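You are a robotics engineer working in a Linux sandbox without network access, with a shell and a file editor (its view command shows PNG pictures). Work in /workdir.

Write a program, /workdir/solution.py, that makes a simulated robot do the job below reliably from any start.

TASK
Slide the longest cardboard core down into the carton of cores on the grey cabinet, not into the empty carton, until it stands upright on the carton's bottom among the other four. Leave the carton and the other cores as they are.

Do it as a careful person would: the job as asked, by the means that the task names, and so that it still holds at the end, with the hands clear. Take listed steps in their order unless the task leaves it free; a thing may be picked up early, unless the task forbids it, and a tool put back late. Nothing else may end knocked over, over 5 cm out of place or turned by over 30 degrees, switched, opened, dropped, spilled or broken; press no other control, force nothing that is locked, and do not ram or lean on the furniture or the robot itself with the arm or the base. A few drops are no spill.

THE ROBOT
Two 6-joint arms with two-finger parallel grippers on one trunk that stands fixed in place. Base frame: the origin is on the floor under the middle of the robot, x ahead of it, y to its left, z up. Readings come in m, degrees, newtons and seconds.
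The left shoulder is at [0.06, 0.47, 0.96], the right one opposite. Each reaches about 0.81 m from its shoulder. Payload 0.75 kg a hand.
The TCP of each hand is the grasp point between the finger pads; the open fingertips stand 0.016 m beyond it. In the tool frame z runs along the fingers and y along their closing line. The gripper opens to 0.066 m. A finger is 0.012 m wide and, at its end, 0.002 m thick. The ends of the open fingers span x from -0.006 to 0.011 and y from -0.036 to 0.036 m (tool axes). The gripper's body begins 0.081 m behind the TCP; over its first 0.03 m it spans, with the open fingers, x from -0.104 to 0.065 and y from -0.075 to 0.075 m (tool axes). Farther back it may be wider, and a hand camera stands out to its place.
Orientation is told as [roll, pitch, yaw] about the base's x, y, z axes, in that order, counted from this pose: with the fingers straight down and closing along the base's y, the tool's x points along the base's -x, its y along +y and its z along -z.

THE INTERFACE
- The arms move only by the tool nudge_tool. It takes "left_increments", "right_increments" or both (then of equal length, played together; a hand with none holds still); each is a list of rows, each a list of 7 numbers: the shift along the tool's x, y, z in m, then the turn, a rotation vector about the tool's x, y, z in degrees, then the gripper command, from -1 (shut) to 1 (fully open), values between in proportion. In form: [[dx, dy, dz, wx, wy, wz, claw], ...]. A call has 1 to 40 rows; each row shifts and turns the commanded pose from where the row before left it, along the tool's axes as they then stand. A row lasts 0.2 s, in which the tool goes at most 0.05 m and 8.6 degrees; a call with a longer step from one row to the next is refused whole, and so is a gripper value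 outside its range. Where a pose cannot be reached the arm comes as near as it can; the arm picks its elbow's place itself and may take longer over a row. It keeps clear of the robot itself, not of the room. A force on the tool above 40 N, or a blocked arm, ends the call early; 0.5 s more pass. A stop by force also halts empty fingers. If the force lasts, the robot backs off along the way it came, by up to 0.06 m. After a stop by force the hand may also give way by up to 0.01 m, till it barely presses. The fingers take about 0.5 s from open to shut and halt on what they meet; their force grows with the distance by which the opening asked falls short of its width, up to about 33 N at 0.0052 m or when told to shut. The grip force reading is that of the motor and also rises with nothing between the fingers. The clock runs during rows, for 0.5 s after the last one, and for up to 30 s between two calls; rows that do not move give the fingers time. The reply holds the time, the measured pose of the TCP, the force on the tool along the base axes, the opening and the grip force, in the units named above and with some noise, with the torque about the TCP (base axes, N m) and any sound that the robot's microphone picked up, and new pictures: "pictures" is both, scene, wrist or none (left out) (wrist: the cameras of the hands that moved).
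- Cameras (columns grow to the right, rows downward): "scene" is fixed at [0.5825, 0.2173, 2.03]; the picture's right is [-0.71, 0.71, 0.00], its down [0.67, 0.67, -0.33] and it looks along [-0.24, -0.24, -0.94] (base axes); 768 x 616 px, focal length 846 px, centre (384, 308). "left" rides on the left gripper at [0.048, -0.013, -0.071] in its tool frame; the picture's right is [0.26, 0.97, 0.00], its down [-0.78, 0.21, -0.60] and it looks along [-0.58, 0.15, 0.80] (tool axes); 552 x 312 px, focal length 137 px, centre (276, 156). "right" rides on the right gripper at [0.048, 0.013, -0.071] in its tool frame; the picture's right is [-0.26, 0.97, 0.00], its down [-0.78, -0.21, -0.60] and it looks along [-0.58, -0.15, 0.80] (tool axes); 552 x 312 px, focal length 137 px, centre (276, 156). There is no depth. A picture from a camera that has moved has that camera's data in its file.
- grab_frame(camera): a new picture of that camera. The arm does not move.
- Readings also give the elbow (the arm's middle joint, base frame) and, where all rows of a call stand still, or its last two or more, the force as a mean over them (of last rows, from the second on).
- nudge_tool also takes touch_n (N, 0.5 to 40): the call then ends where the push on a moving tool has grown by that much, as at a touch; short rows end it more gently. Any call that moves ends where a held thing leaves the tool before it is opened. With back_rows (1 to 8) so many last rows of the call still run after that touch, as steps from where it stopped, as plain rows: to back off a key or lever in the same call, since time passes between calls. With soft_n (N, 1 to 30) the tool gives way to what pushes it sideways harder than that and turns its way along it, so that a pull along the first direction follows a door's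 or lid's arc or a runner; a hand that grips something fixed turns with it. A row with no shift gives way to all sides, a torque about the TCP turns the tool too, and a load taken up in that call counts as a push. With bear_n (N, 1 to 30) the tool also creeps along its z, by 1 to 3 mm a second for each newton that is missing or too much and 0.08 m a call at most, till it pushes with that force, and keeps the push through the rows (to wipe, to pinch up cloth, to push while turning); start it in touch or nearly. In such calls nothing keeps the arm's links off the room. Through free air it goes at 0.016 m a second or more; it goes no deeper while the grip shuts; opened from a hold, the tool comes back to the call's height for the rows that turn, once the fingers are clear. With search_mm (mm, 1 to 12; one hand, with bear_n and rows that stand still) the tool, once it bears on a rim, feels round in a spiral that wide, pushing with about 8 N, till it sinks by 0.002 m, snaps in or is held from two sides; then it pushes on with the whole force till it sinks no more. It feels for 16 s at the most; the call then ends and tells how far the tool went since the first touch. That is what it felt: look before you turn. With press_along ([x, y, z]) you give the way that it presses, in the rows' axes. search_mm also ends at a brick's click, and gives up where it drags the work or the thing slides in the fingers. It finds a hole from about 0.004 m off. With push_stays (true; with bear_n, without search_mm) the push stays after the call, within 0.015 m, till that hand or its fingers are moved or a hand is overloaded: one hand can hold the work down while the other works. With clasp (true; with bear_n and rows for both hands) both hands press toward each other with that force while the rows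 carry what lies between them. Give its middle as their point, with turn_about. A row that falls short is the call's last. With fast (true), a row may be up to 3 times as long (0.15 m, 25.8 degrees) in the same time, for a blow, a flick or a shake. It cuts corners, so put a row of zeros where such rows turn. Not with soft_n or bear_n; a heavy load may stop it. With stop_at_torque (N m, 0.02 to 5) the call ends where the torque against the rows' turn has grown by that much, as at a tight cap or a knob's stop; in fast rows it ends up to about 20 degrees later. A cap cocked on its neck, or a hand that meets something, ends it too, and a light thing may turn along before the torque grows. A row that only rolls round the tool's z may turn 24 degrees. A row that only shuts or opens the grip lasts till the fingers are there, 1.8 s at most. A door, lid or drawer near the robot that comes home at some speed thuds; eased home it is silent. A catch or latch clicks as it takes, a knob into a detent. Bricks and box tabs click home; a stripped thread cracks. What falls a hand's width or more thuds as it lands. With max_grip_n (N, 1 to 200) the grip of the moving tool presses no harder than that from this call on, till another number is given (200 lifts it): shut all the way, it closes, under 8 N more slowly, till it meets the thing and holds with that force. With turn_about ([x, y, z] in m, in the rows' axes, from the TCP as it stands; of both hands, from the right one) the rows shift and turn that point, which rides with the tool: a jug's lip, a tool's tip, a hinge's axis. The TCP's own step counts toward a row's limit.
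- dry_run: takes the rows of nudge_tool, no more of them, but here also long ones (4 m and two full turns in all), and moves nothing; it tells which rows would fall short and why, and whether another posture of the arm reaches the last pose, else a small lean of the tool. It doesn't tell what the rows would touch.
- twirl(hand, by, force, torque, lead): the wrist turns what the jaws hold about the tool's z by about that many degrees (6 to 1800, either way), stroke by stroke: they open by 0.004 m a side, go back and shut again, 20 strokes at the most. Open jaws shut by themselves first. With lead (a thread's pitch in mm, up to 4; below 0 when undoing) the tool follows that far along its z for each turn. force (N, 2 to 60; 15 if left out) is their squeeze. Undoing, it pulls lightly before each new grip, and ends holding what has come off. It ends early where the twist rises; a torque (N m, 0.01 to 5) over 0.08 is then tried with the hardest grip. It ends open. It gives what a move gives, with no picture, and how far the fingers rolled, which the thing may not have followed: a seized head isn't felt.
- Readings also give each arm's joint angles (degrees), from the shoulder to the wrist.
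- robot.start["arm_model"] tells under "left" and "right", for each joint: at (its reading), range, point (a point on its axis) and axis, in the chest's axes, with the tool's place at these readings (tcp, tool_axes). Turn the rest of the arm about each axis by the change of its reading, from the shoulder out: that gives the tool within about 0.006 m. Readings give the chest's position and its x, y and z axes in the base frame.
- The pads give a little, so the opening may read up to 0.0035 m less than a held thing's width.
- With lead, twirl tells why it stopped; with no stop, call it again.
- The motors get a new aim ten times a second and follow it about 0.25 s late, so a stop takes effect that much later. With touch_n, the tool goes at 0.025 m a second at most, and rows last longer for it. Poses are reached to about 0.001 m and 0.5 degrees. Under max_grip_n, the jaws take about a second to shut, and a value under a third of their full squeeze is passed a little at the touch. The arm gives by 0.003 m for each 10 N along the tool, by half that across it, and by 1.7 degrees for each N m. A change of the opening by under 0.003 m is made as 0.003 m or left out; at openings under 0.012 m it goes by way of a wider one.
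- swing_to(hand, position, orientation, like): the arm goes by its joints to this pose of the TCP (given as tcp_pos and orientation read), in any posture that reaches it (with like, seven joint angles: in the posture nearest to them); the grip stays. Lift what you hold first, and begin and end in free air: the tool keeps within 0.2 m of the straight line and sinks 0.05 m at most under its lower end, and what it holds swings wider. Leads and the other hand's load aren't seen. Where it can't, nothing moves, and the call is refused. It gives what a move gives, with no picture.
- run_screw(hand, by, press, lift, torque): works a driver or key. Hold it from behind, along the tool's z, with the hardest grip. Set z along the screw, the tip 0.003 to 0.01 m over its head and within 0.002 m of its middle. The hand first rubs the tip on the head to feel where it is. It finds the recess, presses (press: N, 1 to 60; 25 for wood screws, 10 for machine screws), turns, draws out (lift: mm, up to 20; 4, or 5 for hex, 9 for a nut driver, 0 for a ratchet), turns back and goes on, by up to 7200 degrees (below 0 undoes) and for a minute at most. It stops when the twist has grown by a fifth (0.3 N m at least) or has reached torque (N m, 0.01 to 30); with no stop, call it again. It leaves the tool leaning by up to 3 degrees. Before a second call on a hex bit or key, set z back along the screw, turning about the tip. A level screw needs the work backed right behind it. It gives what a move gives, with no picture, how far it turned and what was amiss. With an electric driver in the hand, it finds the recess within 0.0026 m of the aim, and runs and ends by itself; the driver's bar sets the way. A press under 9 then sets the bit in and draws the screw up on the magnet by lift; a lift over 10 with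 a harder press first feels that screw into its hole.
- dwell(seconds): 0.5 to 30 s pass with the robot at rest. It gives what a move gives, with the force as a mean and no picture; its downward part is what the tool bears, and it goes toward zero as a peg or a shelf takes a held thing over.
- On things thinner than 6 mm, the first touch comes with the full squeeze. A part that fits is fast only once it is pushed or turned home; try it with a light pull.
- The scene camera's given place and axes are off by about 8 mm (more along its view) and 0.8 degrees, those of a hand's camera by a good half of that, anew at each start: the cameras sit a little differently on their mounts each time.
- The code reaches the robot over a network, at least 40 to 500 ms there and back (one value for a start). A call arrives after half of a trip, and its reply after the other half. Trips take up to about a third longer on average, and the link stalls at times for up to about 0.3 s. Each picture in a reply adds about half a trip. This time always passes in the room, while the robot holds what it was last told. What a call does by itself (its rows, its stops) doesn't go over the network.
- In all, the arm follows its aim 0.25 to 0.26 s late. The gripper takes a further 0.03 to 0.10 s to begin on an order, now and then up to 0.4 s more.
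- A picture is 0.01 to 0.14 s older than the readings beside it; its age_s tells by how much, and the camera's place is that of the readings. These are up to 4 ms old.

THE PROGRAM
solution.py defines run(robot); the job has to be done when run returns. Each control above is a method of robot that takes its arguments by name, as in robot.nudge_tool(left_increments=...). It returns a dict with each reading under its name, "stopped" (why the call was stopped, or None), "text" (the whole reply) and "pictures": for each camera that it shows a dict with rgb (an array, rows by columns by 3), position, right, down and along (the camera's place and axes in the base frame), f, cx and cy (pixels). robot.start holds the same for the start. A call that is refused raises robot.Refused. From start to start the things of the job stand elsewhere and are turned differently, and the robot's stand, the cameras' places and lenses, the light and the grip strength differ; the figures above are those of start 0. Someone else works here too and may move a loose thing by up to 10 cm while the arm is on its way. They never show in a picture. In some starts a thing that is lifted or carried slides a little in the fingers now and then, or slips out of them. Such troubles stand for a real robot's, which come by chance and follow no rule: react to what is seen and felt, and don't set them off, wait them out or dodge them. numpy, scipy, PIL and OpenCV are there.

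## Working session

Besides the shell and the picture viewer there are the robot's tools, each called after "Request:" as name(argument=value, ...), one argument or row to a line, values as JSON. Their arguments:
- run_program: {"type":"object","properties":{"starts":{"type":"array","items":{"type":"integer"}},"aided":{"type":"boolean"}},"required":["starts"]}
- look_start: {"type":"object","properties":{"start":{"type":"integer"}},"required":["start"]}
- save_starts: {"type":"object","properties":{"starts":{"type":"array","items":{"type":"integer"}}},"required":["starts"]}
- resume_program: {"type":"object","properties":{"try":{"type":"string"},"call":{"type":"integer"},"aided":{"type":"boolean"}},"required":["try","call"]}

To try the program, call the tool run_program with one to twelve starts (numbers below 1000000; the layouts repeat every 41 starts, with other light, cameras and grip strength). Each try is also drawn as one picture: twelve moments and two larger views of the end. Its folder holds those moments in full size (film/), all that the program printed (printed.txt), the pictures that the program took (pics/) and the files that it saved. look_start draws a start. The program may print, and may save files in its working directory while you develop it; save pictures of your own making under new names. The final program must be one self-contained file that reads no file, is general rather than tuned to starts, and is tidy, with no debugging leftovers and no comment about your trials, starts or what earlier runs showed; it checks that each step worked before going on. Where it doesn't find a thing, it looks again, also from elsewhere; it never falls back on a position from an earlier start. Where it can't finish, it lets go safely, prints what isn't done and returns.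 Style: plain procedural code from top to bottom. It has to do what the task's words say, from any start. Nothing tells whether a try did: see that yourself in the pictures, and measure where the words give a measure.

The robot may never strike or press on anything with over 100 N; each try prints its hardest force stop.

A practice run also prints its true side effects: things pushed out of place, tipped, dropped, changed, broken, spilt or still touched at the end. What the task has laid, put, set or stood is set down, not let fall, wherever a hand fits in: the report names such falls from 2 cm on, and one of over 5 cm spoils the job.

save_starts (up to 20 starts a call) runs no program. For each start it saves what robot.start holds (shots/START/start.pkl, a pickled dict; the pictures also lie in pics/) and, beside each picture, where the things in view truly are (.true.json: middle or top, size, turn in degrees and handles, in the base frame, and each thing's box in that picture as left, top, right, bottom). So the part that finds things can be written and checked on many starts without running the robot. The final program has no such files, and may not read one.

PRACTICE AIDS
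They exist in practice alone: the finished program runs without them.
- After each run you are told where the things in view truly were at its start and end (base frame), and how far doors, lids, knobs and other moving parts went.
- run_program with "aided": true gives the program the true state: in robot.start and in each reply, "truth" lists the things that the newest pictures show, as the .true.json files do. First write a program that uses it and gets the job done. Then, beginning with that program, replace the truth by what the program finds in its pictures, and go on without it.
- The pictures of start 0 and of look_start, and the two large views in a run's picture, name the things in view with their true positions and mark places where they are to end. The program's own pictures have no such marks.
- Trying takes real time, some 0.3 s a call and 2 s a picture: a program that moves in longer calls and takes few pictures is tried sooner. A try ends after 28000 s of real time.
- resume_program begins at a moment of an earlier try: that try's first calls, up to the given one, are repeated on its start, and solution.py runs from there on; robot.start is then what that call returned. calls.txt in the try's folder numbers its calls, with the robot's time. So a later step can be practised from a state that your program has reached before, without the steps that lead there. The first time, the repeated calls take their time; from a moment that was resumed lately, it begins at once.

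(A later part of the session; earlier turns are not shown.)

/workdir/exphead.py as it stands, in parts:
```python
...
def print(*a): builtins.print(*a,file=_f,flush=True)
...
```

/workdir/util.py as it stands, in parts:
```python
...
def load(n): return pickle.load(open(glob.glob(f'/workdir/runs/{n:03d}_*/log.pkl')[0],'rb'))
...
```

```bash
cd /workdir && cat p2_vision.py
```

```text
# ---------------------------------------------------------------- pictures

def given_pose(picture):
    return np.array(picture['position']), np.array([picture['right'], picture['down'], picture['along']]).T


def shifted(pose, change):
    """A camera's pose after a shift and a turn in its own axes; change may have several rows."""
    position, axes = pose
    return position + change[..., :3] @ axes.T, axes @ Rotation.from_rotvec(change[..., 3:], degrees=True).as_matrix()


def make_view(rig, picture):
    """A picture with what is needed to place it; tone holds log brightness and warmth of colour."""
    log = np.log(picture['rgb'].astype(np.float32) + 12)
    warmth = log[..., 0] - log[..., 2]
    return {'rig': rig, 'read': rig.get('read'), 'rgb': picture['rgb'], 'f': picture['f'],
            'centre': np.array([picture['cx'], picture['cy']]),
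            'tone': np.dstack([log.mean(2), warmth - np.clip(np.percentile(warmth, 35), -0.2, 0.1)])}


def camera_pose(view):
    rig = view['rig']
    if view['read'] is None:
        return shifted(rig['mount'], rig['errors'])
    position, axes = pose_of(rig, view['read'] + reading_error(view['read'], rig['errors']))
    return position + axes @ rig['mount'][0], axes @ rig['mount'][1]


def project(view, pose, points):
    d = (points - pose[0]) @ pose[1]
    return view['centre'] + view['f'] * d[..., :2] / np.maximum(d[..., 2:], 1e-4)


def rays(view, pixels):
    d = (pixels - view['centre']) / view['f']
    return unit(np.concatenate([d, np.ones_like(d[..., :1])], -1))


def sample(image, pixels):
    """The image's values at pixels, NaN outside it."""
    count = pixels.size // 2
    grid = np.resize(np.clip(pixels, -1e4, 1e4).astype(np.float32) - 0.5, (count // 1024 + 1, 1024, 2))
    values = cv2.remap(image, grid, None, cv2.INTER_LINEAR, borderValue=(np.nan,) * 4)
    return values.reshape(-1, image.shape[2])[:count].reshape(*pixels.shape[:-1], -1)


def edge_maps(view):
    """Edge strength for 13 directions of the gradient, from 0 to 180 degrees."""
    grey = cv2.GaussianBlur(view['rgb'].astype(np.float32).mean(2), (0, 0), 0.8)
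    gx, gy = cv2.Sobel(grey, -1, 1, 0) / 8, cv2.Sobel(grey, -1, 0, 1) / 8
    size, directions = np.hypot(gx, gy), np.linspace(0, np.pi, 13, dtype=np.float32)[:, None, None]
    return size / (size + 3) * np.cos(np.arctan2(gy, gx) - directions) ** 8


def on_edges(maps, starts, ends):
    middle, d = (starts + ends) / 2 - 0.5, ends - starts
    direction = np.arctan2(d[..., 0], -d[..., 1]) % np.pi * 12 / np.pi
    return map_coordinates(maps, [direction, middle[..., 1], middle[..., 0]], order=1)


def fit_mount(arm, views):
    """Where the hand's camera sits, from the edges of the open fingers, which stay put in all its views."""
    maps = np.exp(sum(np.log(edge_maps(view) + 0.03) for view in views) / len(views))
    distance = np.array([cv2.distanceTransform((m < 0.36).astype(np.uint8), cv2.DIST_L2, 3) for m in maps])
    finger = pieces(FINGER_EDGES, 4) / 1000 + [0, arm['width'] / 2, 0]
    fingers = np.concatenate([finger, finger * [1, -1, 1]], 1)

    def score(evidence, changes):
        position, axes = shifted(arm['given mount'], changes)
        starts, ends = [project(views[0], (position[:, None], axes), points) for points in fingers]
        shown = ((starts > 0) & (starts < maps.shape[:0:-1])).all(-1)
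        weight = shown * np.minimum(np.linalg.norm(ends - starts, axis=-1), 12)
        match = (weight * on_edges(evidence, starts, ends)).sum(1) / np.maximum(weight.sum(1), 500)
        return match - 0.001 * ((changes / MOUNT_ERROR) ** 2).sum(1)

    nearness = 1 / (1 + (distance / 5) ** 2)
    rough, _ = search(lambda c: score(nearness, c), np.zeros(6), MOUNT_ERROR, 4000, 20)
    change, match = search(lambda c: score(maps, c), rough, MOUNT_ERROR * [0.2, 0.2, 0.1, 1, 1, 1], 500, 40)
    return shifted(arm['given mount'], change) if match > 0.42 else None


def find_vertical(view):
    """The way up in the camera's axes, from the point where the room's upright lines meet."""
    grey = cv2.resize(cv2.cvtColor(view['rgb'], cv2.COLOR_RGB2GRAY), None, fx=2, fy=2, interpolation=cv2.INTER_CUBIC)
    ends = (cv2.createLineSegmentDetector().detect(grey)[0].reshape(-1, 2, 2) + 0.5) / 2
    length = np.linalg.norm(ends[:, 0] - ends[:, 1], axis=1)
    ends, length = ends[length > 14], length[length > 14]
    axes = camera_pose(view)[1]
    normals = unit(np.cross(rays(view, ends[:, 0]), rays(view, ends[:, 1]))) @ axes.T
    lean, support = search(lambda t: np.exp(-((t @ normals[:, :2].T + normals[:, 2]) / 0.01) ** 2) @ length,
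                           np.zeros(2), [0.06, 0.06], 4000, 12)
    return unit(np.r_[lean, 1]) @ axes if support > 350 else None


def ring_score(inner, rim, outer):
    """How well tones across a circle fit a core's end: a light card rim round a darker hollow."""
    hollow = np.clip((rim[..., 0] - inner[..., 0]) / 0.25, -1, 1)
    step = rim - outer
    outline = np.clip((np.maximum(step[..., 0], -0.4 * step[..., 0]) + np.maximum(step[..., 1], 0)) / 0.15, 0, 1)
    card = np.clip((np.minimum(rim[..., 1], inner[..., 1] + 0.15) - 0.05) / 0.15, 0, 1)
    return np.nan_to_num(hollow * (0.4 + 0.6 * outline) * card)


def find_rings(view):
    """The upper ends of cores in one view, each with its pixel, its distance by size and its score."""
    pose, level, cell, edge = camera_pose(view), TABLE + 0.92 * LENGTH, 0.002, 22
    x, y = np.meshgrid(np.arange(0.15, 0.9, cell), np.arange(-0.7, 0.7, cell), indexing='ij')
    plane = np.dstack([x, y, np.full_like(x, level)])
    flat = sample(view['tone'], project(view, pose, plane))
    radii, sizes = np.array([0.0195, 0.026, 0.0325]), np.array([0.84, 0.92, 1.0, 1.08, 1.17])

    def moved(by):
        i, j = edge + np.round(by[:2] / cell).astype(int)
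        return flat[i:i - 2 * edge, j:j - 2 * edge]

    maps = np.array([sum(ring_score(*[moved(size * r * way) for r in radii]) for way in circle(20)) / 20
                     for size in sizes])
    best = maps.max(0)
    peaks = np.argwhere((best == maximum_filter(best, 15)) & (best > 0.6))
    bands = circle(32) * np.array([0.0215, 0.026, 0.0305])[:, None, None, None]

    def sharpness(centres):
        inner, rim, outer = sample(view['tone'], project(view, pose, centres[:, None] + bands))[..., 0]
        return np.nan_to_num(np.tanh(2 * (rim - inner)) + 0.6 * np.tanh(2 * np.abs(rim - outer))).mean(1)

    rings = []
    for i, j in sorted(peaks, key=lambda p: -best[tuple(p)])[:12]:
        ray = (plane[i + edge, j + edge] - pose[0]) / sizes[maps[:, i, j].argmax()]
        fit, _ = search(lambda c: sharpness(pose[0] + (ray + c[:, :3]) * (1 + c[:, 3:])),
                        np.zeros(4), [0.0015, 0.0015, 0.0015, 0.04], 200, 10, 30)
        pixel = project(view, pose, pose[0] + ray + fit[:3])
        if all(np.linalg.norm(pixel - ring['pixel']) > 4 for ring in rings):
            rings.append({'view': view, 'pixel': pixel, 'score': best[i, j],
                          'distance': np.linalg.norm(ray + fit[:3]) * (1 + fit[3])})
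    return rings


def match_rings(rings):
    """Group the rings of several views by core: a list of (top of the core, its rings)."""
    poses = [camera_pose(ring['view']) for ring in rings]
    origin = np.array([pose[0] for pose in poses])
    way = np.array([pose[1] @ rays(ring['view'], ring['pixel']) for pose, ring in zip(poses, rings)])
    distance, score = np.array([[ring['distance'], ring['score']] for ring in rings]).T
    view = np.array([id(ring['view']) for ring in rings])
    along = way[:, :, None] * way[:, None]
    weight = ((np.eye(3) - along) / (0.025 * distance[:, None, None]) ** 2 + along / (0.13 * distance[:, None, None]) ** 2)
    guess = origin + way * distance[:, None]

    def meet(members):
        top = np.linalg.solve(weight[members].sum(0), np.einsum('nij,nj->i', weight[members], guess[members]))
        return top, np.einsum('ni,nij,nj->n', top - guess, weight, top - guess)

    free, groups = np.ones(len(rings), bool), []
    while True:
        best = (1.0, None)
        for pair in itertools.combinations(np.flatnonzero(free), 2):
            misfit = meet(list(pair))[1]
            if view[pair[0]] == view[pair[1]] or misfit[list(pair)].max() > 9:
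                continue
            near = sorted(np.flatnonzero(free & (misfit < 14)), key=lambda k: -misfit[k])
            members = list({view[k]: k for k in near}.values())
            top, misfit = meet(members)
            value = (score * (1 - misfit / 12))[members].sum()
            apart = all(np.linalg.norm((top - other)[:2]) > 1.6 * RADIUS for other, _ in groups)
            if value > best[0] and apart and RIM + 0.04 < top[2] < TABLE + LENGTH + 0.03:
                best = (value, top, members)
        if best[1] is None:
            return groups
        groups.append((best[1], [rings[k] for k in best[2]]))
        free[best[2]] = False


def adjust(rigs, groups):
    """Fit the errors of the arms and the scene camera, and the cores' tops, to all that was seen."""
    likely = np.array([rig['likely'] for rig in rigs])

    def misfit(x):
        scaled, tops = x[:likely.size], x[likely.size:].reshape(-1, 3) / 100
        for rig, errors in zip(rigs, scaled.reshape(-1, 6) * likely):
            rig['errors'] = errors
        parts = [scaled]
        for view in (view for rig in rigs for view in rig['levelled']):
            parts.append(np.degrees((camera_pose(view)[1] @ view['up'])[:2]) / 0.35)
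        for top, (_, rings) in zip(tops, groups):
            parts += [(project(r['view'], camera_pose(r['view']), top) - r['pixel']) / 0.7 for r in rings]
        if len(groups) == 5:
            parts.append([(tops[:, 2].max() - TABLE - LENGTH - 0.001) / 0.003])
        return np.concatenate(parts)

    start = np.r_[np.ravel([rig['errors'] for rig in rigs] / likely), np.ravel([top for top, _ in groups]) * 100]
    fit = least_squares(misfit, start, loss='soft_l1', f_scale=2, max_nfev=25)
    misfit(fit.x)
    return fit.x[likely.size:].reshape(-1, 3) / 100


def find_carton(views, cores):
    """The carton round these cores as [x, y, yaw], from its rim's edges in all views, and how well they fit."""
    corners = [(*(CARTON / 2 - 0.002) * way, 0) for way in ((1, 1), (1, -1), (-1, -1), (-1, 1), (1, 1))]
    rim = pieces([corners], 0.02)
    poses = [camera_pose(view) for view in views]
    maps = [edge_maps(view) * (cv2.blur(view['tone'][..., 1], (5, 5)) > 0.1) for view in views]

    def score(evidence, cartons):
        turn = rot('z', cartons[:, 2])
        starts, ends = rim[:, None] @ turn.transpose(0, 2, 1) + np.insert(cartons[:, :2], 2, RIM, 1)[:, None]
        match = np.mean([on_edges(m, project(view, pose, starts), project(view, pose, ends))
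                         for m, view, pose in zip(evidence, views, poses)], (0, 2))
        beyond = np.abs((cores[:, :2] - cartons[:, None, :2]) @ turn[:, :2, :2]) + RADIUS - CARTON / 2
        return match - 5 * np.maximum(beyond - 0.004, 0).sum((1, 2))

    carton, spread = np.r_[cores[:, :2].mean(0), 0], np.array([0.04, 0.04, 90])
    for width, count in ((0.014, 12000), (0.003, 600)):
        sizes = [2 * int(width * view['f'] / np.linalg.norm(cores[0] - pose[0]) / 2) + 1 for view, pose in zip(views, poses)]
        evidence = [np.array([cv2.blur(cv2.dilate(m, np.ones((k, k))), (k + 2, k + 2)) for m in stack])
                    for stack, k in zip(maps, sizes)]
        carton, match = search(lambda c: score(evidence, c), carton, spread, count, 15)
        spread = np.array([0.005, 0.005, 2])
    return carton, match


def core_outline(view, cores):
    """Pixels along the sides and top of cores seen from below; a core is its top and its lean in tool axes."""
    pose = view['rig']['mount']
    top, axis = cores[:, None, :3], unit(np.insert(cores[:, 3:], 0, 1, 1))[:, None]
    away = pose[0] - top
    away -= axis * (away * axis).sum(-1, keepdims=True)
    half = np.arccos(np.minimum(RADIUS / np.linalg.norm(away, axis=-1, keepdims=True), 0.95))
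    angle = half * np.r_[-np.ones(16), np.linspace(-1, 1, 21), np.ones(16)][:, None]
    drop = np.r_[np.linspace(0.128, 0.008, 16), np.zeros(21), np.linspace(0.008, 0.128, 16)][:, None]
    skin = unit(away) * np.cos(angle) + np.cross(axis, unit(away)) * np.sin(angle)
    return project(view, pose, top + axis * drop + 0.975 * RADIUS * skin)


def fit_core(view, expected, spread):
    """The core before or between the fingers as its top and its axis in tool axes, or None."""
    def score(tone, gap, cores):
        outline = core_outline(view, cores)
        middle, inward = (outline[:, 1:] + outline[:, :-1]) / 2, unit(np.diff(outline, axis=1))[..., ::-1] * [1, -1]
        inner, outer = sample(tone, middle + gap * inward), sample(tone, middle - gap * inward)
        step = np.abs(inner[..., 0] - outer[..., 0]) + 3 * np.maximum(inner[..., 1] - outer[..., 1], 0)
        match = np.clip((inner[..., 1] - 0.04) / 0.12, 0, 1) * step / (step + 0.5)
        shown = np.maximum(np.isfinite(match).sum(1), 36)
        return np.nansum(match, 1) / shown - 0.002 * (((cores - expected) / spread) ** 2).sum(1)

    soft = cv2.GaussianBlur(view['tone'], (0, 0), 2)
    rough, _ = search(lambda c: score(soft, 4, c), expected, spread, 8000, 15)
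    core, match = search(lambda c: score(view['tone'], 1.2, c), rough, [0.002, 0.002, 0.004, 0.015, 0.015], 500, 40)
    view['match'] = match
    return (core[:3], unit(np.r_[1, core[3:]])) if match > 0.17 else None
```

```bash
cd /workdir && cat solution.py
```

```text
import pickle, builtins
import numpy as np
from scipy.spatial.transform import Rotation as Rot
_f=open('out.txt','w')
def print(*a): builtins.print(*a,file=_f,flush=True)
DOWN = np.diag([-1.0, 1.0, -1.0])
LEVEL = np.array([[0, 0, 1.0], [0, 1, 0], [-1, 0, 0]])
UPPER, FORE, HAND = 0.306, 0.3, 0.2
SH = {'left': np.array([.06, .47, .96]), 'right': np.array([.06, -.47, .96])}
S = {}; LOG = []; CMD={}; WAY={}
def rot(axes, angles):
    return Rot.from_euler(axes, angles, degrees=True).as_matrix()
def tool_pose(hand):
    return np.array(S[hand + '_tcp_pos']), rot('xyz', S[hand + '_orientation']) @ DOWN
def polar(az, r, h, dip, side=0, roll=0):
    d = np.hypot(r, h)
    a = np.degrees(np.arccos(np.clip((UPPER**2 + d*d - FORE**2) / (2*UPPER*d), -1, 1)))
    b = np.degrees(np.arccos(np.clip((FORE**2 + d*d - UPPER**2) / (2*FORE*d), -1, 1)))
    el = np.degrees(np.arctan2(h, r))
    return np.array([az, el + a, a + b, dip + el - b, side, roll])
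def joints(hand, p, R):
    w = p - HAND * R[:, 2] - SH[hand]
    az = np.degrees(np.arctan2(w[1], w[0]))
    return polar(az, np.hypot(w[0], w[1]), w[2], *Rot.from_matrix(rot('z', -az) @ R @ LEVEL.T).as_euler('YZX', degrees=True))
def pose_of(hand, q):
    up, fore = np.radians([q[1], q[1] - q[2]])
    R = rot('z', q[0]) @ rot('YZX', [q[3] - q[1] + q[2], q[4], q[5]]) @ LEVEL
    w = [UPPER*np.cos(up) + FORE*np.cos(fore), 0, UPPER*np.sin(up) + FORE*np.sin(fore)]
    return SH[hand] + rot('z', q[0]) @ w + HAND * R[:, 2], R
def level(hand, p, dip=0):
    d = np.array(p) - SH[hand]
    return polar(np.degrees(np.arctan2(d[1], d[0])), np.hypot(d[0], d[1]) - HAND*np.cos(np.radians(dip)), d[2]+HAND*np.sin(np.radians(dip)), dip)
def slack(q):
    r = UPPER*np.cos(np.radians(q[1])) + FORE*np.cos(np.radians(q[1]-q[2]))
    return np.array([0.1, 2.0*max(r,0.2), 0.4, 0.2, 0, 0])
def now(hand): return joints(hand, *tool_pose(hand))
def note(tag, r):
    S.update(r); LOG.append((tag, r))
    t=r.get('truth')
    if t and r.get('pictures'):
        c=[(a['centre'],a['tilt']) for a in t if a['name']=='cardboard core' and a['size'][2]>.28]
        if c:
            for h in SH:
                p,R=tool_pose(h); rel=R.T@(np.array(c[0][0])-p)
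                if np.linalg.norm(rel)<0.16: print('      core',c[0],'rel',(rel*1000).round(0),'w',r[h+'_grip_width'],r[h+'_grasp_force'])
def follow(robot, tag, hand, path, claw, pictures='none', **kw):
    last = now(hand); trim = CMD[hand] - last - slack(last)*WAY[hand]; trim[4:]=0
    cmds=[CMD[hand]]
    for q in path:
        way=np.where(np.abs(q-last)>0.02, np.sign(q-last), WAY[hand])
        if (way!=WAY[hand])[1:3].any(): cmds.append(last+trim+slack(last)*way)
        cmds.append(q+trim+slack(q)*way); last=q; WAY[hand]=way
    poses=[pose_of(hand,c) for c in cmds]
    rows = np.array([[*(a[1].T @ (b[0] - a[0])), *Rot.from_matrix(a[1].T @ b[1]).as_rotvec(degrees=True), claw] for a, b in zip(poses, poses[1:])]).tolist()
    CMD[hand]=cmds[-1]
    for i in range(0, len(rows), 40):
        r = robot.nudge_tool(**{hand + '_increments': rows[i:i + 40]}, pictures=pictures if i + 40 >= len(rows) else 'none', **kw)
        S.update(r)
        if r['stopped'] or 'out of reach' in r['text']:
            print(r['text'].split('\n')[-3:]); CMD[hand]=now(hand); WAY[hand]*=0
            break
    e=tool_pose(hand)[0]-pose_of(hand,path[-1])[0]
    print(tag,hand[0],len(rows),'t',r['clock'],'err',(rot('z',-path[-1][0])@e*1000).round(1),(now(hand)-path[-1]).round(1),'F',round(np.linalg.norm(r[hand+'_ft_force'])))
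    note(tag+' '+hand,r)
    return r
def swing(robot,tag,hand,qs,claw=1,**kw):
    path=[]; q0=now(hand)
    for q in qs:
        d=q-q0; n=int(np.ceil(max(np.abs(d[:4]).sum()/7,np.abs(d[5])/6.5,1)))
        path+=[q0+d*t for t in np.linspace(0,1,n+1)[1:]]; q0=q
    return follow(robot,tag,hand,path,claw,**kw)
def line(robot,tag,hand,pts,claw,step=0.012,**kw):
    p0,R=tool_pose(hand); a=np.array([*p0,-np.degrees(np.arcsin(R[2,2]))]); path=[]
    for b in pts:
        b=np.array([*b,0][:4]); n=int(np.ceil(max(np.linalg.norm((b-a)[:3])/step,abs(b-a)[3]/2,1)))
        path+=[level(hand,(a+(b-a)*t)[:3],(a+(b-a)*t)[3]) for t in np.linspace(0,1,n+1)[1:]]; a=b
    return follow(robot,tag,hand,path,claw,**kw)
def begin(robot):
    note('start',robot.start)
    for h in SH: CMD[h]=now(h); WAY[h]=np.zeros(6)
    t = robot.start['truth']
    core = np.array([a for a in t if a['name'] == 'cardboard core' and a['size'][2] > 0.28][0]['centre'])
    c = min([a for a in t if a['name'] == 'cardboard core' and abs(a['size'][2] - 0.265) < .001], key=lambda a: a['centre'][1])['centre']
    return core[:2], np.array([c[0], c[1] + 0.1])
def core_now(default):
    for tag,r in LOG[::-1]:
        for a in r.get('truth') or []:
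            if a['name']=='cardboard core' and a['size'][2]>.28: return np.array(a['centre'][:2])
    return default
RADIUS, LENGTH, TABLE = 0.028, 0.29, 0.95
CARTON = np.array([0.28, 0.24, 0.17]); RIM = TABLE + CARTON[2]; FLOOR = TABLE + 0.004
STRETCH = 0.58
HAND_POINTS = np.array([[x, s * y, z] for s in (-1, 1) for x, y, z in (
    (0.006, 0.036, 0.016), (0.012, 0.05, -0.015), (0.02, 0.07, -0.045), (0.03, 0.075, -0.08), (0.03, 0.075, -0.11),
    (0.03, 0.04, -0.095), (0.065, 0.025, -0.07), (0.065, 0.025, -0.11), (0.04, 0.04, -0.14), (0.04, 0.04, -0.18), (0.04, 0.04, -0.22))])
def reach(hand, point, offset=(0, 0, 0), dip=0, side=0, roll=0):
    d = np.asarray(point) - SH[hand]
    ahead = rot('YZX', [dip, side, roll]) @ LEVEL @ np.add(offset, [0, 0, HAND])
    dist = np.hypot(d[0], d[1])
    az = np.degrees(np.arctan2(d[1], d[0]) - np.arcsin(ahead[1] / dist))
    return polar(az, np.sqrt(dist**2 - ahead[1]**2) - ahead[0], d[2] - ahead[2], dip, side, roll)
def stretch(q):
    return np.sqrt(UPPER**2 + FORE**2 + 2 * UPPER * FORE * np.cos(np.radians(q[2])))
def in_carton(carton, p):
    return (np.asarray(p)[..., :2] - carton[:2]) @ rot('z', carton[2])[:2, :2]
def gap_to_cores(p, cores):
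    d = p[:, None] - np.asarray(cores)
    side, over = np.hypot(d[..., 0], d[..., 1]) - RADIUS, d[..., 2]
    return np.where(over > 0, np.hypot(np.maximum(side, 0), over), side).min(1)
def gap_to_walls(p, carton):
    d = np.abs(in_carton(carton, p)) - CARTON[:2] / 2
    side = np.where(d.max(1) > 0, np.linalg.norm(np.maximum(d, 0), axis=1), -d.max(1))
    return np.hypot(side, np.maximum(p[:, 2] - RIM, 0))
def arm_gap(hand, q, carton, cores):
    p, R = pose_of(hand, q)
    elbow = SH[hand] + rot('ZY', [q[0], -q[1]]) @ [UPPER, 0, 0]
    links = np.linspace(p - HAND * R[:, 2], elbow, 8)
    pts = np.vstack([p + HAND_POINTS @ R.T, links])
    size = np.r_[np.zeros(len(HAND_POINTS)), np.full(8, 0.035)]
    return (np.minimum(gap_to_cores(pts, cores), gap_to_walls(pts, carton) + 0.01) - size).min()
def load_gap(hand, q, foot, carton, cores):
    p, R = pose_of(hand, q)
    a = np.linspace(0, 2 * np.pi, 16, endpoint=False)
    skin = np.concatenate([foot * t + RADIUS * np.c_[0 * a, np.cos(a), np.sin(a)] for t in (1, 0.7, 0.4)])
    pts = p + skin @ R.T
    return np.minimum(gap_to_cores(pts, cores), gap_to_walls(pts, carton)).min()
def route(hand, stations, foot, step):
    path = []
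    for a, b in zip(stations, stations[1:]):
        n = int(np.ceil(max(np.linalg.norm((b - a)[:3]) / step, np.abs(b - a)[3:].max() / 2.5, 1)))
        path += [reach(hand, s[:3], foot, *s[3:]) for s in np.linspace(a, b, n + 1)[1:]]
    return path
def station(hand, point, foot, side=0):
    for dip in range(0, -25, -1):
        if stretch(reach(hand, point, foot, dip, side)) <= STRETCH: break
    return np.array([*point, dip, side, 0.0])
def best_place(hand, foot, carton, cores):
    best = (-1, None)
    for side in (0, -22, 22):
        for u in np.arange(-0.06, 0.061, 0.01):
            for v in np.arange(-0.06, 0.061, 0.01):
                point = np.array([*(carton[:2] + [u, v]), FLOOR])
                q = reach(hand, point, foot, 0, side)
                if stretch(q) > STRETCH: continue
                p, R = pose_of(hand, q)
                back = reach(hand, p - 0.06 * R[:, 2], side=side)
                gap = min(load_gap(hand, q, foot, carton, cores) - 0.008, arm_gap(hand, q, carton, cores), arm_gap(hand, back, carton, cores))
                value = min(gap, 0.025) - 0.15 * np.hypot(u, v) - 0.002 * (side != 0)
                if gap > 0.012 and value > best[0]: best = (value, np.array([*point, 0, side, 0]))
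    return best[1]
def plan_insert(hand, xy, foot, carton, cores):
    place = best_place(hand, foot, carton, cores)
    if place is None: return None
    high, side = RIM + 0.03, place[4]
    inward = SH[hand][:2] - xy; inward /= np.linalg.norm(inward)
    lifted = station(hand, [*(xy + 0.015 * inward), TABLE + 0.035], foot)
    best = None
    turn = rot('z', carton[2])[:2, :2]
    for k in (0, 1):
        for s in (-1, 1):
            for t in np.linspace(-1, 1, 5):
                normal = s * turn[:, k]
                gate = carton[:2] + normal * CARTON[k] / 2 + t * (CARTON[1 - k] / 2 - 0.06) * turn[:, 1 - k]
                outer, inner = gate + 0.06 * normal, gate - 0.06 * normal
                above = next(z for z in np.arange(high, FLOOR, -0.005) if stretch(reach(hand, [*place[:2], z], foot, 0, side)) <= STRETCH or z < FLOOR + 0.04)
                st = [lifted, station(hand, [*outer, high], foot), station(hand, [*inner, high], foot, side), station(hand, [*place[:2], above], foot, side), station(hand, [*place[:2], FLOOR + 0.03], foot, side)]
                cost = sum(np.linalg.norm((a - b)[:3]) for a, b in zip(st, st[1:])) + 0.03 * max(-a[3] for a in st)
                if best and cost >= best[0]: continue
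                path = route(hand, st, foot, 0.02)
                if all(stretch(q) < STRETCH + 0.006 and min(arm_gap(hand, q, carton, cores), load_gap(hand, q, foot, carton, cores)) > 0.012 for q in path):
                    best = (cost, st + [place])
    return best
def layout(box):
    return np.array([*box, 90.0]), np.array([[box[0]+u, box[1]+v, FLOOR+l] for u, v, l in ((0,-.1,.265),(.08,-.05,.24),(.08,.02,.265),(.08,.09,.24))])
def long_core():
    for tag,r in LOG[::-1]:
        for a in r.get('truth') or []:
            if a['name']=='cardboard core' and a['size'][2]>.28: return a
def still(robot,tag,hand,claw,**kw):
    r=robot.nudge_tool(**{hand+'_increments':[[0]*6+[claw]]*3},**kw); note(tag+' '+hand,r); return r
def run(robot):
    try: job(robot)
    finally: pickle.dump(LOG,open('log.pkl','wb'))
def job(robot):
    core,box=begin(robot)
    for hand,s,azs,dip in (('left',-1,(52,30),36),('right',1,(48,22),40)):
        q=now(hand)
        swing(robot,'up',hand,[q+[0,12,0,0,0,0],polar(q[0],0.2,0.5,20,0,q[5]),polar(s*azs[0],0.2,0.5,0,0,s*80)],pictures='wrist')
        swing(robot,'survey',hand,[polar(s*azs[0],0.2,0.535,dip,0,s*165)],pictures='wrist')
        still(robot,'half',hand,0,pictures='wrist'); still(robot,'closed',hand,-1,pictures='wrist')
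        swing(robot,'survey',hand,[polar(s*azs[1],0.2,0.535,dip,0,s*165)],pictures='wrist')
        swing(robot,'park',hand,[polar(0,0.2,0.5,0,0,0)],pictures='wrist')
        still(robot,'half',hand,0,pictures='wrist'); still(robot,'closed',hand,-1,pictures='wrist'); still(robot,'opened',hand,1)
    note('scene',robot.grab_frame(camera='scene'))
    core=core_now(core); carton,cores=layout(box); foot=np.array([.252,0,0])
    plans=[(plan_insert(h,core,foot,carton,cores),h) for h in SH if stretch(reach(h,[*core,TABLE],foot))<STRETCH]
    hand=min([(p[0],h) for p,h in plans if p])[1]
    z=TABLE+foot[0]
    def at(back,zz=z):
        c=core_now(core); u=c-SH[hand][:2]; u/=np.linalg.norm(u); return [*(c-back*u),zz]
    swing(robot,'pre',hand,[level(hand,at(0.15,1.38))],pictures='both')
    line(robot,'pre',hand,[at(0.13)],1,0.02,pictures='wrist')
    line(robot,'near',hand,[at(0.08)],1,0.01,pictures='wrist')
    line(robot,'near',hand,[at(0.045)],1,0.01,pictures='wrist')
    line(robot,'in',hand,[at(-0.003)],1,0.008,pictures='wrist')
    still(robot,'shut',hand,-1,max_grip_n=22,pictures='wrist')
    foot=np.array([tool_pose(hand)[0][2]-TABLE,0,-0.003]); core=core_now(core)
    st=plan_insert(hand,core,foot,carton,cores)[1]
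    print([s.round(3).tolist() for s in st])
    a=np.array([*core,TABLE,0,0,0])
    for k,b in enumerate(st):
        r=follow(robot,f'leg{k}',hand,route(hand,[a,b],foot,0.012 if 0<k<5 else 0.005),-1,pictures='both'); a=b
        print('   true',long_core()['centre'],long_core()['tilt'],'want',(b[:3]+[0,0,.145]).round(3))
        if r['stopped'] or r[hand+'_grip_width']<0.03:
            builtins.print('lost',k,r['text'].split('\n')[-2:])
            note('lost',robot.dwell(seconds=2)); note('lost',robot.grab_frame(camera='scene')); return
    still(robot,'open',hand,1,pictures='wrist')
    p,R=tool_pose(hand); side=st[-1][4]
    follow(robot,'back',hand,route(hand,[np.array([*p,0,side,0]),np.array([*(p-0.06*R[:,2]),0,side,0]),np.array([*(p-0.08*R[:,2]+[0,0,0.17]),0,side,0])],np.zeros(3),0.015),1,pictures='both')
    swing(robot,'survey',hand,[polar((-1 if hand=='left' else 1)*45,0.2,0.535,38,0,(-1 if hand=='left' else 1)*165)],pictures='both')
```

```bash
cd /workdir && cat t_vis.py && cat t_hid.py && cat data.py && cat util.py mont.py && ls runs runs/008_start0 && cat runs/008_start0/out.txt
```

```text
import sys,time
from data import *
exec(open('p1_base.py').read()+open('p2_vision.py').read())
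from mont import mont
np.set_printoptions(precision=1,suppress=True,linewidth=220)
SH={'left':np.array([.06,.47,.96]),'right':np.array([.06,-.47,.96])}
def upd(arm,r):
    h=arm['name']; p=np.array(r[h+'_tcp_pos']); R=rot('xyz',r[h+'_orientation'])@TOOL_DOWN
    arm['read']=posture_of(arm,p,R); arm['width']=r[h+'_grip_width']; return p,R
def setup(s):
    log=L(s); rigs={}; views=[]
    for h in SH:
        arm=rigs[h]=dict(name=h,shoulder=SH[h],errors=np.zeros(6),likely=JOINT_ERROR,levelled=[])
        p,R=upd(arm,log[0][1]); cp,cA=given_pose(log[0][1]['pictures'][h]); arm['mount']=arm['given mount']=(R.T@(cp-p),R.T@cA)
        vs=[]
        for t,r in log[:22]:
            if t=='start' or t in('up '+h,'survey '+h,'park '+h):
                upd(arm,r); vs.append(make_view(arm,r['pictures'][h]))
                if t.startswith('survey'): views.append(vs[-1])
        arm['mount']=fit_mount(arm,vs)
        for v in vs: v['up']=find_vertical(v)
        arm['levelled']=[v for v in vs if v['up'] is not None]
    c=[r for t,r in log if t=='scene'][0]['pictures']['scene']
    rigs['scene']=dict(name='scene',mount=given_pose(c),errors=np.zeros(6),likely=SCENE_ERROR,levelled=[])
    views.append(make_view(rigs['scene'],c))
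    return log,rigs,views
if __name__=='__main__':
  ims=[]
  for s in [int(a) for a in sys.argv[1:]] or (0,1,3,4,5,6,7,8):
    t0=time.time(); log,rigs,views=setup(s); box,T=truth_tops(log); RG=list(rigs.values()); t1=time.time()
    adjust(RG,[])
    rings=[r for v in views for r in find_rings(v)]; t2=time.time()
    G=match_rings(rings); t3=time.time(); tops=adjust(RG,G); t4=time.time()
    print(s,'n',len(rings),[len(g[1]) for g in G],'lev',[len(r['levelled']) for r in RG],'L',rigs['left']['errors'],'R',rigs['right']['errors'])
    print('   err',*[((t-T[np.linalg.norm(T-t,axis=1).argmin()])*1000).round(0) for t in tops])
    k=tops[:,2].argmax(); carton,m=find_carton(views,np.delete(tops,k,0)); t5=time.time()
    print('   carton',(carton[:2]-box)*1000,round(carton[2]%180,1),round(m,2),'t',np.diff([t0,t1,t2,t3,t4,t5]))
    for t,r in log[22:]:
        h=t.split()[-1]
        if t.startswith('near') or (t.startswith('pre') and 'scene' not in r['pictures']):
            arm=rigs[h]; upd(arm,r); v=make_view(arm,r['pictures'][h]); p,R=pose_of(arm,true_posture(arm)); e=R.T@(tops[k]-p); ax=R.T@[0,0,-1]
            f=fit_core(v,np.r_[e,ax[1:]/ax[0]],np.array([.01,.03,.03,.02,.02])); print('    ',t,(f[0]-e)*1000,np.degrees(f[1]-ax)[1:],round(v['match'],2))
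    for v in views:
        im=v['rgb'][:,:,::-1].copy(); P=camera_pose(v)
        for t in tops:
            for u in project(v,P,t+RADIUS*circle(16)): cv2.circle(im,(int(u[0]),int(u[1])),0,(0,0,255),-1)
        c=np.array([(*(CARTON/2)*w,0) for w in ((1,1),(1,-1),(-1,-1),(-1,1),(1,1))])@rot('z',carton[2]).T+[*carton[:2],RIM]
        for u in project(v,P,pieces([c],.015)[0]): cv2.circle(im,(int(u[0]),int(u[1])),1,(0,255,0),-1)
        ims.append(im[:220,60:500] if v['read'] is not None else cv2.resize(im,(275,220)))
  mont(ims,5,'viz/a.png')
from t_vis import *
import os
if not os.path.exists('hid.pkl'):
  D={}
  for s in (0,1,3,4,5,6,7,8):
    log,rigs,views=setup(s); box,T=truth_tops(log); RG=list(rigs.values()); adjust(RG,[])
    rings=[r for v in views for r in find_rings(v)]; G=match_rings(rings); tops=adjust(RG,G); k=tops[:,2].argmax()
    for h in SH:
        arm=rigs[h]
        obs=[(r['view']['read'],r['pixel'],T[np.linalg.norm(T-t,axis=1).argmin()]) for t,(_,rs) in zip(tops,G) for r in rs if r['view']['rig'] is arm]
        ups=[(v['read'],v['up']) for v in arm['levelled']]; near=[]
        for t,r in log[22:]:
            if t.split()[-1]==h and t.split()[0] in('near','leg0','leg1','leg2','leg3','leg5'):
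                upd(arm,r); v=make_view(arm,r['pictures'][h]); p,R=pose_of(arm,true_posture(arm)); e=R.T@(tops[k]-p); ax=R.T@[0,0,-1]
                f=fit_core(v,np.r_[e,ax[1:]/ax[0]],np.array([.01,.03,.03,.02,.02])) if t.startswith('near') else fit_core(v,np.r_[-.04,0,0,0,0],np.array([.012,.003,.005,.05,.05]))
                c=[a for a in r['truth'] if a['name']=='cardboard core' and a['size'][2]>.28]
                if c and f: near.append((t.split()[0],arm['read'],f[0]+.145*f[1],np.array(c[0]['centre'])))
                u=find_vertical(v)
                if u is not None and t.startswith('near'): ups.append((v['read'],u))
        D[s,h]=(arm['mount'],obs,ups,near)
  pickle.dump(D,open('hid.pkl','wb'))
D=pickle.load(open('hid.pkl','rb'))
V=dict(f=136.6,centre=np.array([276,156.]))
def fit(key,SIG,sag):
    mount,obs,ups,near=D[key]; arm=dict(shoulder=SH[key[1]])
    def pose(q,x):
        a=dict(shoulder=arm['shoulder']+x[6:9]/1000); return pose_of(a,q+reading_error(q,x)+sag(q))
    def cam(q,x):
        p,R=pose(q,x); return p+R@mount[0],R@mount[1]
    def parts(x):
        A=np.array([project(V,cam(q,x),t)-px for q,px,t in obs]); B=np.array([np.degrees((cam(q,x)[1]@u)[:2]) for q,u in ups])
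        C=np.array([(pose(q,x)[1].T@(c-pose(q,x)[0])-m)*1000 for t,q,m,c in near]).reshape(-1,3); return A,B,C
    def res(x):
        A,B,C=parts(x); return np.r_[A.ravel()/.7,B.ravel()/.35,C.ravel()/3,x/SIG]
    f=least_squares(res,np.zeros(9),loss='soft_l1',f_scale=2); return f,parts(f.x)
if __name__=='__main__':
  for SIG in (np.array([2,2,2,3,3,4,.01,.01,.01]),np.array([2,2,2,3,3,4,8,8,8])):
    tot=0
    for key in D:
        f,(A,B,C)=fit(key,SIG,lambda q:0); tot+=f.cost
        print(key,f.x,'cost %.0f px %.2f vp %.2f'%(f.cost,np.abs(A).mean(),np.abs(B).mean()),*[c.round(0) for c in C])
    print(tot)
import pickle, json, numpy as np
def L(s): return pickle.load(open(f'/workdir/runs/008_start{s}/log.pkl','rb'))
def truth_tops(log):
    t=log[0][1]['truth']
    core=[a for a in t if a['name']=='cardboard core' and a['size'][2]>.28][0]['centre']
    c=min([a for a in t if a['name']=='cardboard core' and abs(a['size'][2]-.265)<.001],key=lambda a:a['centre'][1])['centre']
    box=np.array([c[0],c[1]+.1])
    return box,np.array([[*core[:2],1.24]]+[[box[0]+u,box[1]+v,.954+l] for u,v,l in ((0,-.1,.265),(.08,-.05,.24),(.08,.02,.265),(.08,.09,.24))])
import pickle, glob, numpy as np, cv2
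from mont import mont
def load(n): return pickle.load(open(glob.glob(f'/workdir/runs/{n:03d}_*/log.pkl')[0],'rb'))
def proj(c,P):
    d=np.asarray(P,float)-c['position']; z=d@c['along']
    return np.stack([c['cx']+c['f']*(d@c['right'])/z, c['cy']+c['f']*(d@c['down'])/z],-1)
def ring(x,y,z,r=0.028,n=40):
    a=np.linspace(0,2*np.pi,n); return np.stack([x+r*np.cos(a),y+r*np.sin(a),z+0*a],-1)
def draw(c,truth,k=2):
    im=cv2.resize(c['rgb'][:,:,::-1],None,fx=k,fy=k,interpolation=cv2.INTER_CUBIC)
    for t in truth:
        if t['name']=='cardboard core':
            P=ring(*t['centre'][:2],t['centre'][2]+t['size'][2]/2)
            if ((P-c['position'])@c['along']).min()>0.01:
                for u in proj(c,P)*k: cv2.circle(im,(int(u[0]),int(u[1])),1,(0,0,255),-1)
    return im
import sys, cv2, numpy as np
def mont(ims, cols, out, w=None):
    ims=[cv2.imread(i) if isinstance(i,str) else i for i in ims]
    if w: ims=[cv2.resize(i,(w,int(i.shape[0]*w/i.shape[1])),interpolation=cv2.INTER_AREA if w<i.shape[1] else cv2.INTER_CUBIC) for i in ims]
    H=max(i.shape[0] for i in ims);W=max(i.shape[1] for i in ims)
    rows=(len(ims)+cols-1)//cols
    M=np.zeros((rows*H,cols*W,3),np.uint8)
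    for k,i in enumerate(ims): M[k//cols*H:k//cols*H+i.shape[0],k%cols*W:k%cols*W+i.shape[1]]=i
    cv2.imwrite(out,M)
if __name__=='__main__':
    mont(sys.argv[3:],int(sys.argv[2]),sys.argv[1])
runs:
003_start0
004_start1
005_start1
006_start23
007_start2
008_start0
008_start1
008_start3
008_start4
008_start5
008_start6
008_start7
008_start8

runs/008_start0:
calls.txt
film
film.png
log.pkl
out.txt
pics
printed.txt
solution.py
up l 30 t 6.7 err [ 1.7 -2.3 -1.3] [-0.8 -0.4 -0.6  0.7  0.9  0.8] F 8
survey l 14 t 10.6 err [ 1.1  2.4 -0. ] [-0.2  0.3  0.7 -0.9  1.1  0.1] F 20
survey l 4 t 16.1 err [-1.1  3.1  0.9] [ 0.1 -0.1 -0.5  0.5  0.7 -0. ] F 20
park l 27 t 22.5 err [ 5.   4.6 -6.7] [ 0.6 -0.3  0.8 -0.3  0.1 -0.5] F 19
up r 24 t 33.9 err [ 1.8 -1.  -4.8] [-0.4 -0.1  0.4  0.5  0.6 -0. ] F 17
survey r 15 t 38.0 err [-4.6  2.4  5.8] [ 0.1  1.   0.4 -0.8  0.4 -0.4] F 24
survey r 5 t 43.8 err [ 0.6 -1.4 -2.9] [-1.1  0.4  1.1 -0.6  1.5 -0.5] F 5
park r 27 t 50.2 err [ 9.7  2.9 -6.2] [-0.5 -1.5 -0.8  0.6  1.8  1.4] F 16
pre l 13 t 60.1 err [ 0.1 -0.3  0.3] [-0.4  0.   0.  -0.2  0.7  0.5] F 14
pre l 10 t 63.3 err [-0.4  2.4  4.5] [ 0.2  0.2 -0.5  0.3  0.3  0.1] F 7
near l 7 t 65.8 err [-0.4  1.7 -2.2] [ 0.1  0.   0.3 -0.2  0.2  0.6] F 12
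      core ([0.5, 0.115, 1.095], 0) rel [105.  -3.  81.] w 0.0659 0.0
near l 4 t 67.6 err [ 0.2 -0.2 -2.4] [-0.1 -0.1  0.2 -0.2  0.2  0.4] F 13
      core ([0.5, 0.115, 1.095], 0) rel [104.  -1.  45.] w 0.0659 0.0
in l 6 t 69.9 err [ 0.8  2.3 -1.4] [ 0.2 -0.2 -0.1  0.2  0.1  0.2] F 15
      core ([0.506, 0.116, 1.096], 2) rel [105.   2.   1.] w 0.0659 0.0
      core ([0.504, 0.121, 1.096], 3) rel [105.   4.  -4.] w 0.051 19.1
[[0.492, 0.13, 0.985, 0.0, 0.0, 0.0], [0.382, 0.02, 1.15, 0.0, 0.0, 0.0], [0.382, -0.1, 1.15, -11.0, 0.0, 0.0], [0.412, -0.16, 0.99, -3.0, 0.0, 0.0], [0.412, -0.16, 0.984, -3.0, 0.0, 0.0], [0.412, -0.16, 0.954, 0.0, 0.0, 0.0]]
leg0 l 10 t 75.7 err [ 1.7 -1.2 -5. ] [-0.2 -0.4  0.2 -0.2  0.3  0.2] F 10
      core ([0.493, 0.132, 1.126], 3) rel [105.   3.  -4.] w 0.051 18.2
   true [0.493, 0.132, 1.126] 3 want [0.492 0.13  1.13 ]
leg1 l 20 t 81.4 err [-2.5 -0.3  3.8] [-0.3  0.2 -0.3  0.2  0.7  0.6] F 26
      core ([0.378, 0.024, 1.3], 4) rel [105.  -2.  -7.] w 0.0497 19.0
   true [0.378, 0.024, 1.3] 4 want [0.382 0.02  1.295]
leg2 l 12 t 85.0 err [ 1.9  3.9 -2.9] [ 0.3 -0.2  0.3 -0.5  0.1  0.7] F 21
      core ([0.373, -0.071, 1.29], 14) rel [105.   1.  -7.] w 0.0497 18.6
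   true [0.373, -0.071, 1.29] 14 want [ 0.382 -0.1    1.295]
leg3 l 17 t 89.5 err [ 2.8  0.8 -2.7] [ 0.1 -0.8 -0.9  0.3  0.   0.6] F 29
      core ([0.412, -0.15, 1.133], 6) rel [105.   3.  -7.] w 0.0497 19.1
   true [0.412, -0.15, 1.133] 6 want [ 0.412 -0.16   1.135]
leg4 l 2 t 91.1 err [ 1.7  1.6 -6.2] [ 0.1 -0.3  0.1  0.4  0.2  0.6] F 32
      core ([0.411, -0.147, 1.123], 6) rel [106.   3.  -7.] w 0.0497 19.1
   true [0.411, -0.147, 1.123] 6 want [ 0.412 -0.16   1.129]
leg5 l 8 t 93.9 err [-1.5 -0.7  3.9] [-0.1  0.4  0.2 -0.3  0.2  0.4] F 28
      core ([0.412, -0.155, 1.104], 4) rel [105.   2.  -7.] w 0.0497 18.6
   true [0.412, -0.155, 1.104] 4 want [ 0.412 -0.16   1.099]
      core ([0.411, -0.161, 1.1], 2) rel [109.  -1.  -2.] w 0.0659 0.1
back l 20 t 101.0 err [-3.5  0.1  4.7] [-0.1  2.7  4.6 -2.4  0.4  0.5] F 7
survey l 27 t 107.7 err [ 0.4 -1.1  8. ] [-0.7 -1.7 -4.   2.   0.9  0.3] F 11
```

```bash
cd /workdir && python3 -c "
import pickle
s=pickle.load(open('shots/0/start.pkl','rb'))
for k,v in s.items():
    if k=='pictures':
        for c,p in v.items(): print(c,{a:(b if a!='rgb' else b.shape) for a,b in p.items()})
    else: print(k,v)
"; cat runs/008_start0/printed.txt | head -50; cat t_plan.py
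```

```text
stopped None
text clock: 0.0
left_tcp_pos: [0.3002, 0.4703, 1.1575]
left_orientation: [-0.1, 0.5, 0.1]
left_ft_force: [0.2, -0.4, 0.3]
left_moment: [-0.01, 0.0, 0.0]
left_grip_width: 0.0659
left_grasp_force: 0.0
left_joint angles: [-0.2, -19.3, 0.0, 90.9, 0.1, 108.9, -0.1]
left_elbow: [0.0169, 0.4701, 1.263]
right_tcp_pos: [0.2497, -0.1488, 1.2028]
right_orientation: [-0.6, 0.3, 0.0]
right_ft_force: [-0.4, 0.6, -0.2]
right_moment: [-0.04, 0.03, -0.01]
right_grip_width: 0.0659
right_grasp_force: 0.2
right_joint angles: [59.5, 12.5, 0.0, 44.6, 0.0, 123.5, 59.4]
right_elbow: [0.123, -0.3641, 1.2399]
chest position: [-0.0002, 0.0, 0.9599]
chest axes: [[1.0, 0.0, 0.0], [0.0, 1.0, 0.0], [0.0, 0.0, 1.0]]
clock 0.0
left_tcp_pos [0.3002, 0.4703, 1.1575]
left_orientation [-0.1, 0.5, 0.1]
left_ft_force [0.2, -0.4, 0.3]
left_moment [-0.01, 0.0, 0.0]
left_grip_width 0.0659
left_grasp_force 0.0
left_joint angles [-0.2, -19.3, 0.0, 90.9, 0.1, 108.9, -0.1]
left_elbow [0.0169, 0.4701, 1.263]
right_tcp_pos [0.2497, -0.1488, 1.2028]
right_orientation [-0.6, 0.3, 0.0]
right_ft_force [-0.4, 0.6, -0.2]
right_moment [-0.04, 0.03, -0.01]
right_grip_width 0.0659
right_grasp_force 0.2
right_joint angles [59.5, 12.5, 0.0, 44.6, 0.0, 123.5, 59.4]
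right_elbow [0.123, -0.3641, 1.2399]
chest position [-0.0002, 0.0, 0.9599]
chest axes [[1.0, 0.0, 0.0], [0.0, 1.0, 0.0], [0.0, 0.0, 1.0]]
scene {'position': array([0.5825, 0.2173, 2.03  ]), 'right': array([-0.7085,  0.7057,  0.    ]), 'down': array([ 0.6653,  0.6679, -0.3336]), 'along': array([-0.2354, -0.2364, -0.9427]), 'f': 846.2, 'cx': 384.0, 'cy': 308.0, 'age_s': 0.046, 'rgb': (616, 768, 3)}
right {'position': array([ 0.2009, -0.1338,  1.2735]), 'right': array([ 0.2559,  0.9666, -0.0132]), 'down': array([ 0.779 , -0.1981,  0.5948]), 'along': array([ 0.5723, -0.1626, -0.8037]), 'f': 136.6, 'cx': 276.0, 'cy': 156.0, 'age_s': 0.046, 'rgb': (312, 552, 3)}
left {'position': array([0.2528, 0.4552, 1.2294]), 'right': array([-2.570e-01,  9.665e-01, -3.000e-04]), 'down': array([0.7812, 0.2079, 0.5886]), 'along': array([ 0.5689,  0.151 , -0.8084]), 'f': 136.6, 'cx': 276.0, 'cy': 156.0, 'age_s': 0.039, 'rgb': (312, 552, 3)}
arm_model {'left': {'at': [-0.2, -19.26, 0.0, 90.94, 0.12, 108.88, -0.14], 'range': [[-175.0, 175.0], [-104.0, 70.0], [0.0, 0.0], [2.0, 178.0], [-175.0, 175.0], [-105.0, 126.0], [-175.0, 175.0]], 'point': [[0.06, 0.47, -0.048], [0.06, 0.47, 0.0], [0.06, 0.47, 0.0], [0.0173, 0.4699, 0.3029], [0.2071, 0.4705, 0.3657], [0.3021, 0.4708, 0.3971], [0.301, 0.4706, 0.2924]], 'axis': [[0.0, 0.0, -1.0], [-0.0035, 1.0, 0.0], [0.0, 0.0, 0.0], [-0.0035, 1.0, 0.0], [-0.9493, -0.0033, -0.3143], [-0.0028, 1.0, -0.0019], [0.0098, 0.0019, 1.0]], 'slides': [False, False, False, False, False, False, False], 'tcp': [0.3002, 0.4704, 0.1974], 'tool_axes': [[-1.0, -0.0012, 0.009], [-0.0012, 1.0, -0.0019], [-0.009, -0.0019, -1.0]]}, 'right': {'at': [59.45, 12.54, 0.0, 44.65, -0.05, 123.52, 59.38], 'range': [[-175.0, 175.0], [-104.0, 70.0], [0.0, 0.0], [2.0, 178.0], [-175.0, 175.0],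 [-105.0, 126.0], [-175.0, 175.0]], 'point': [[0.06, -0.47, -0.0481], [0.06, -0.47, 0.0], [0.06, -0.47, 0.0], [0.1226, -0.3639, 0.2799], [0.2081, -0.2191, 0.3883], [0.2508, -0.1467, 0.4425], [0.2502, -0.1479, 0.3378]], 'axis': [[0.0, 0.0, 1.0], [-0.8612, 0.5082, 0.0], [0.0, 0.0, 0.0], [-0.8612, 0.5082, 0.0], [0.4271, 0.7238, 0.542], [-0.861, 0.5086, -0.0007], [-0.0056, -0.0109, -0.9999]], 'slides': [False, False, False, False, False, False, False], 'tcp': [0.2497, -0.1489, 0.2428], 'tool_axes': [[-1.0, 0.0, 0.0048], [0.0, 0.9999, -0.0109], [-0.0048, -0.0109, -0.9999]]}}
exec(open('exphead.py').read().replace("_f=open('out.txt','w')","import sys;_f=sys.stdout")); exec(open('plan.py').read())
import json,time
for i in range(28):
    t=json.load(open(f'shots/{i}/pics/000_scene.true.json'))['things']
    core=np.array([a for a in t if a['name']=='cardboard core' and a['size'][2]>0.28][0]['centre'][:2])
    c=min([a for a in t if a['name']=='cardboard core' and abs(a['size'][2]-0.265)<.001],key=lambda a:a['centre'][1])['centre']
    carton,cores=layout((c[0],c[1]+.1)); foot=np.array([.252,0,0]); out=[]; t0=time.time()
    for h in SH:
        q=reach(h,[*core,TABLE],foot)
        if stretch(q)>STRETCH: out.append(f'{h}: no pick'); continue
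        g=arm_gap(h,q,carton,cores)
        p=plan_insert(h,core,foot,carton,cores)
        out.append(f'{h}: gap {g:.3f} '+('none' if p is None else f'cost {p[0]:.2f} tilt {[int(-s[3]) for s in p[1]]} off {((p[1][-1][:2]-carton[:2])*100).round()} side {p[1][-1][4]:.0f}'))
    print(i,*out,f'{time.time()-t0:.1f}s')
```

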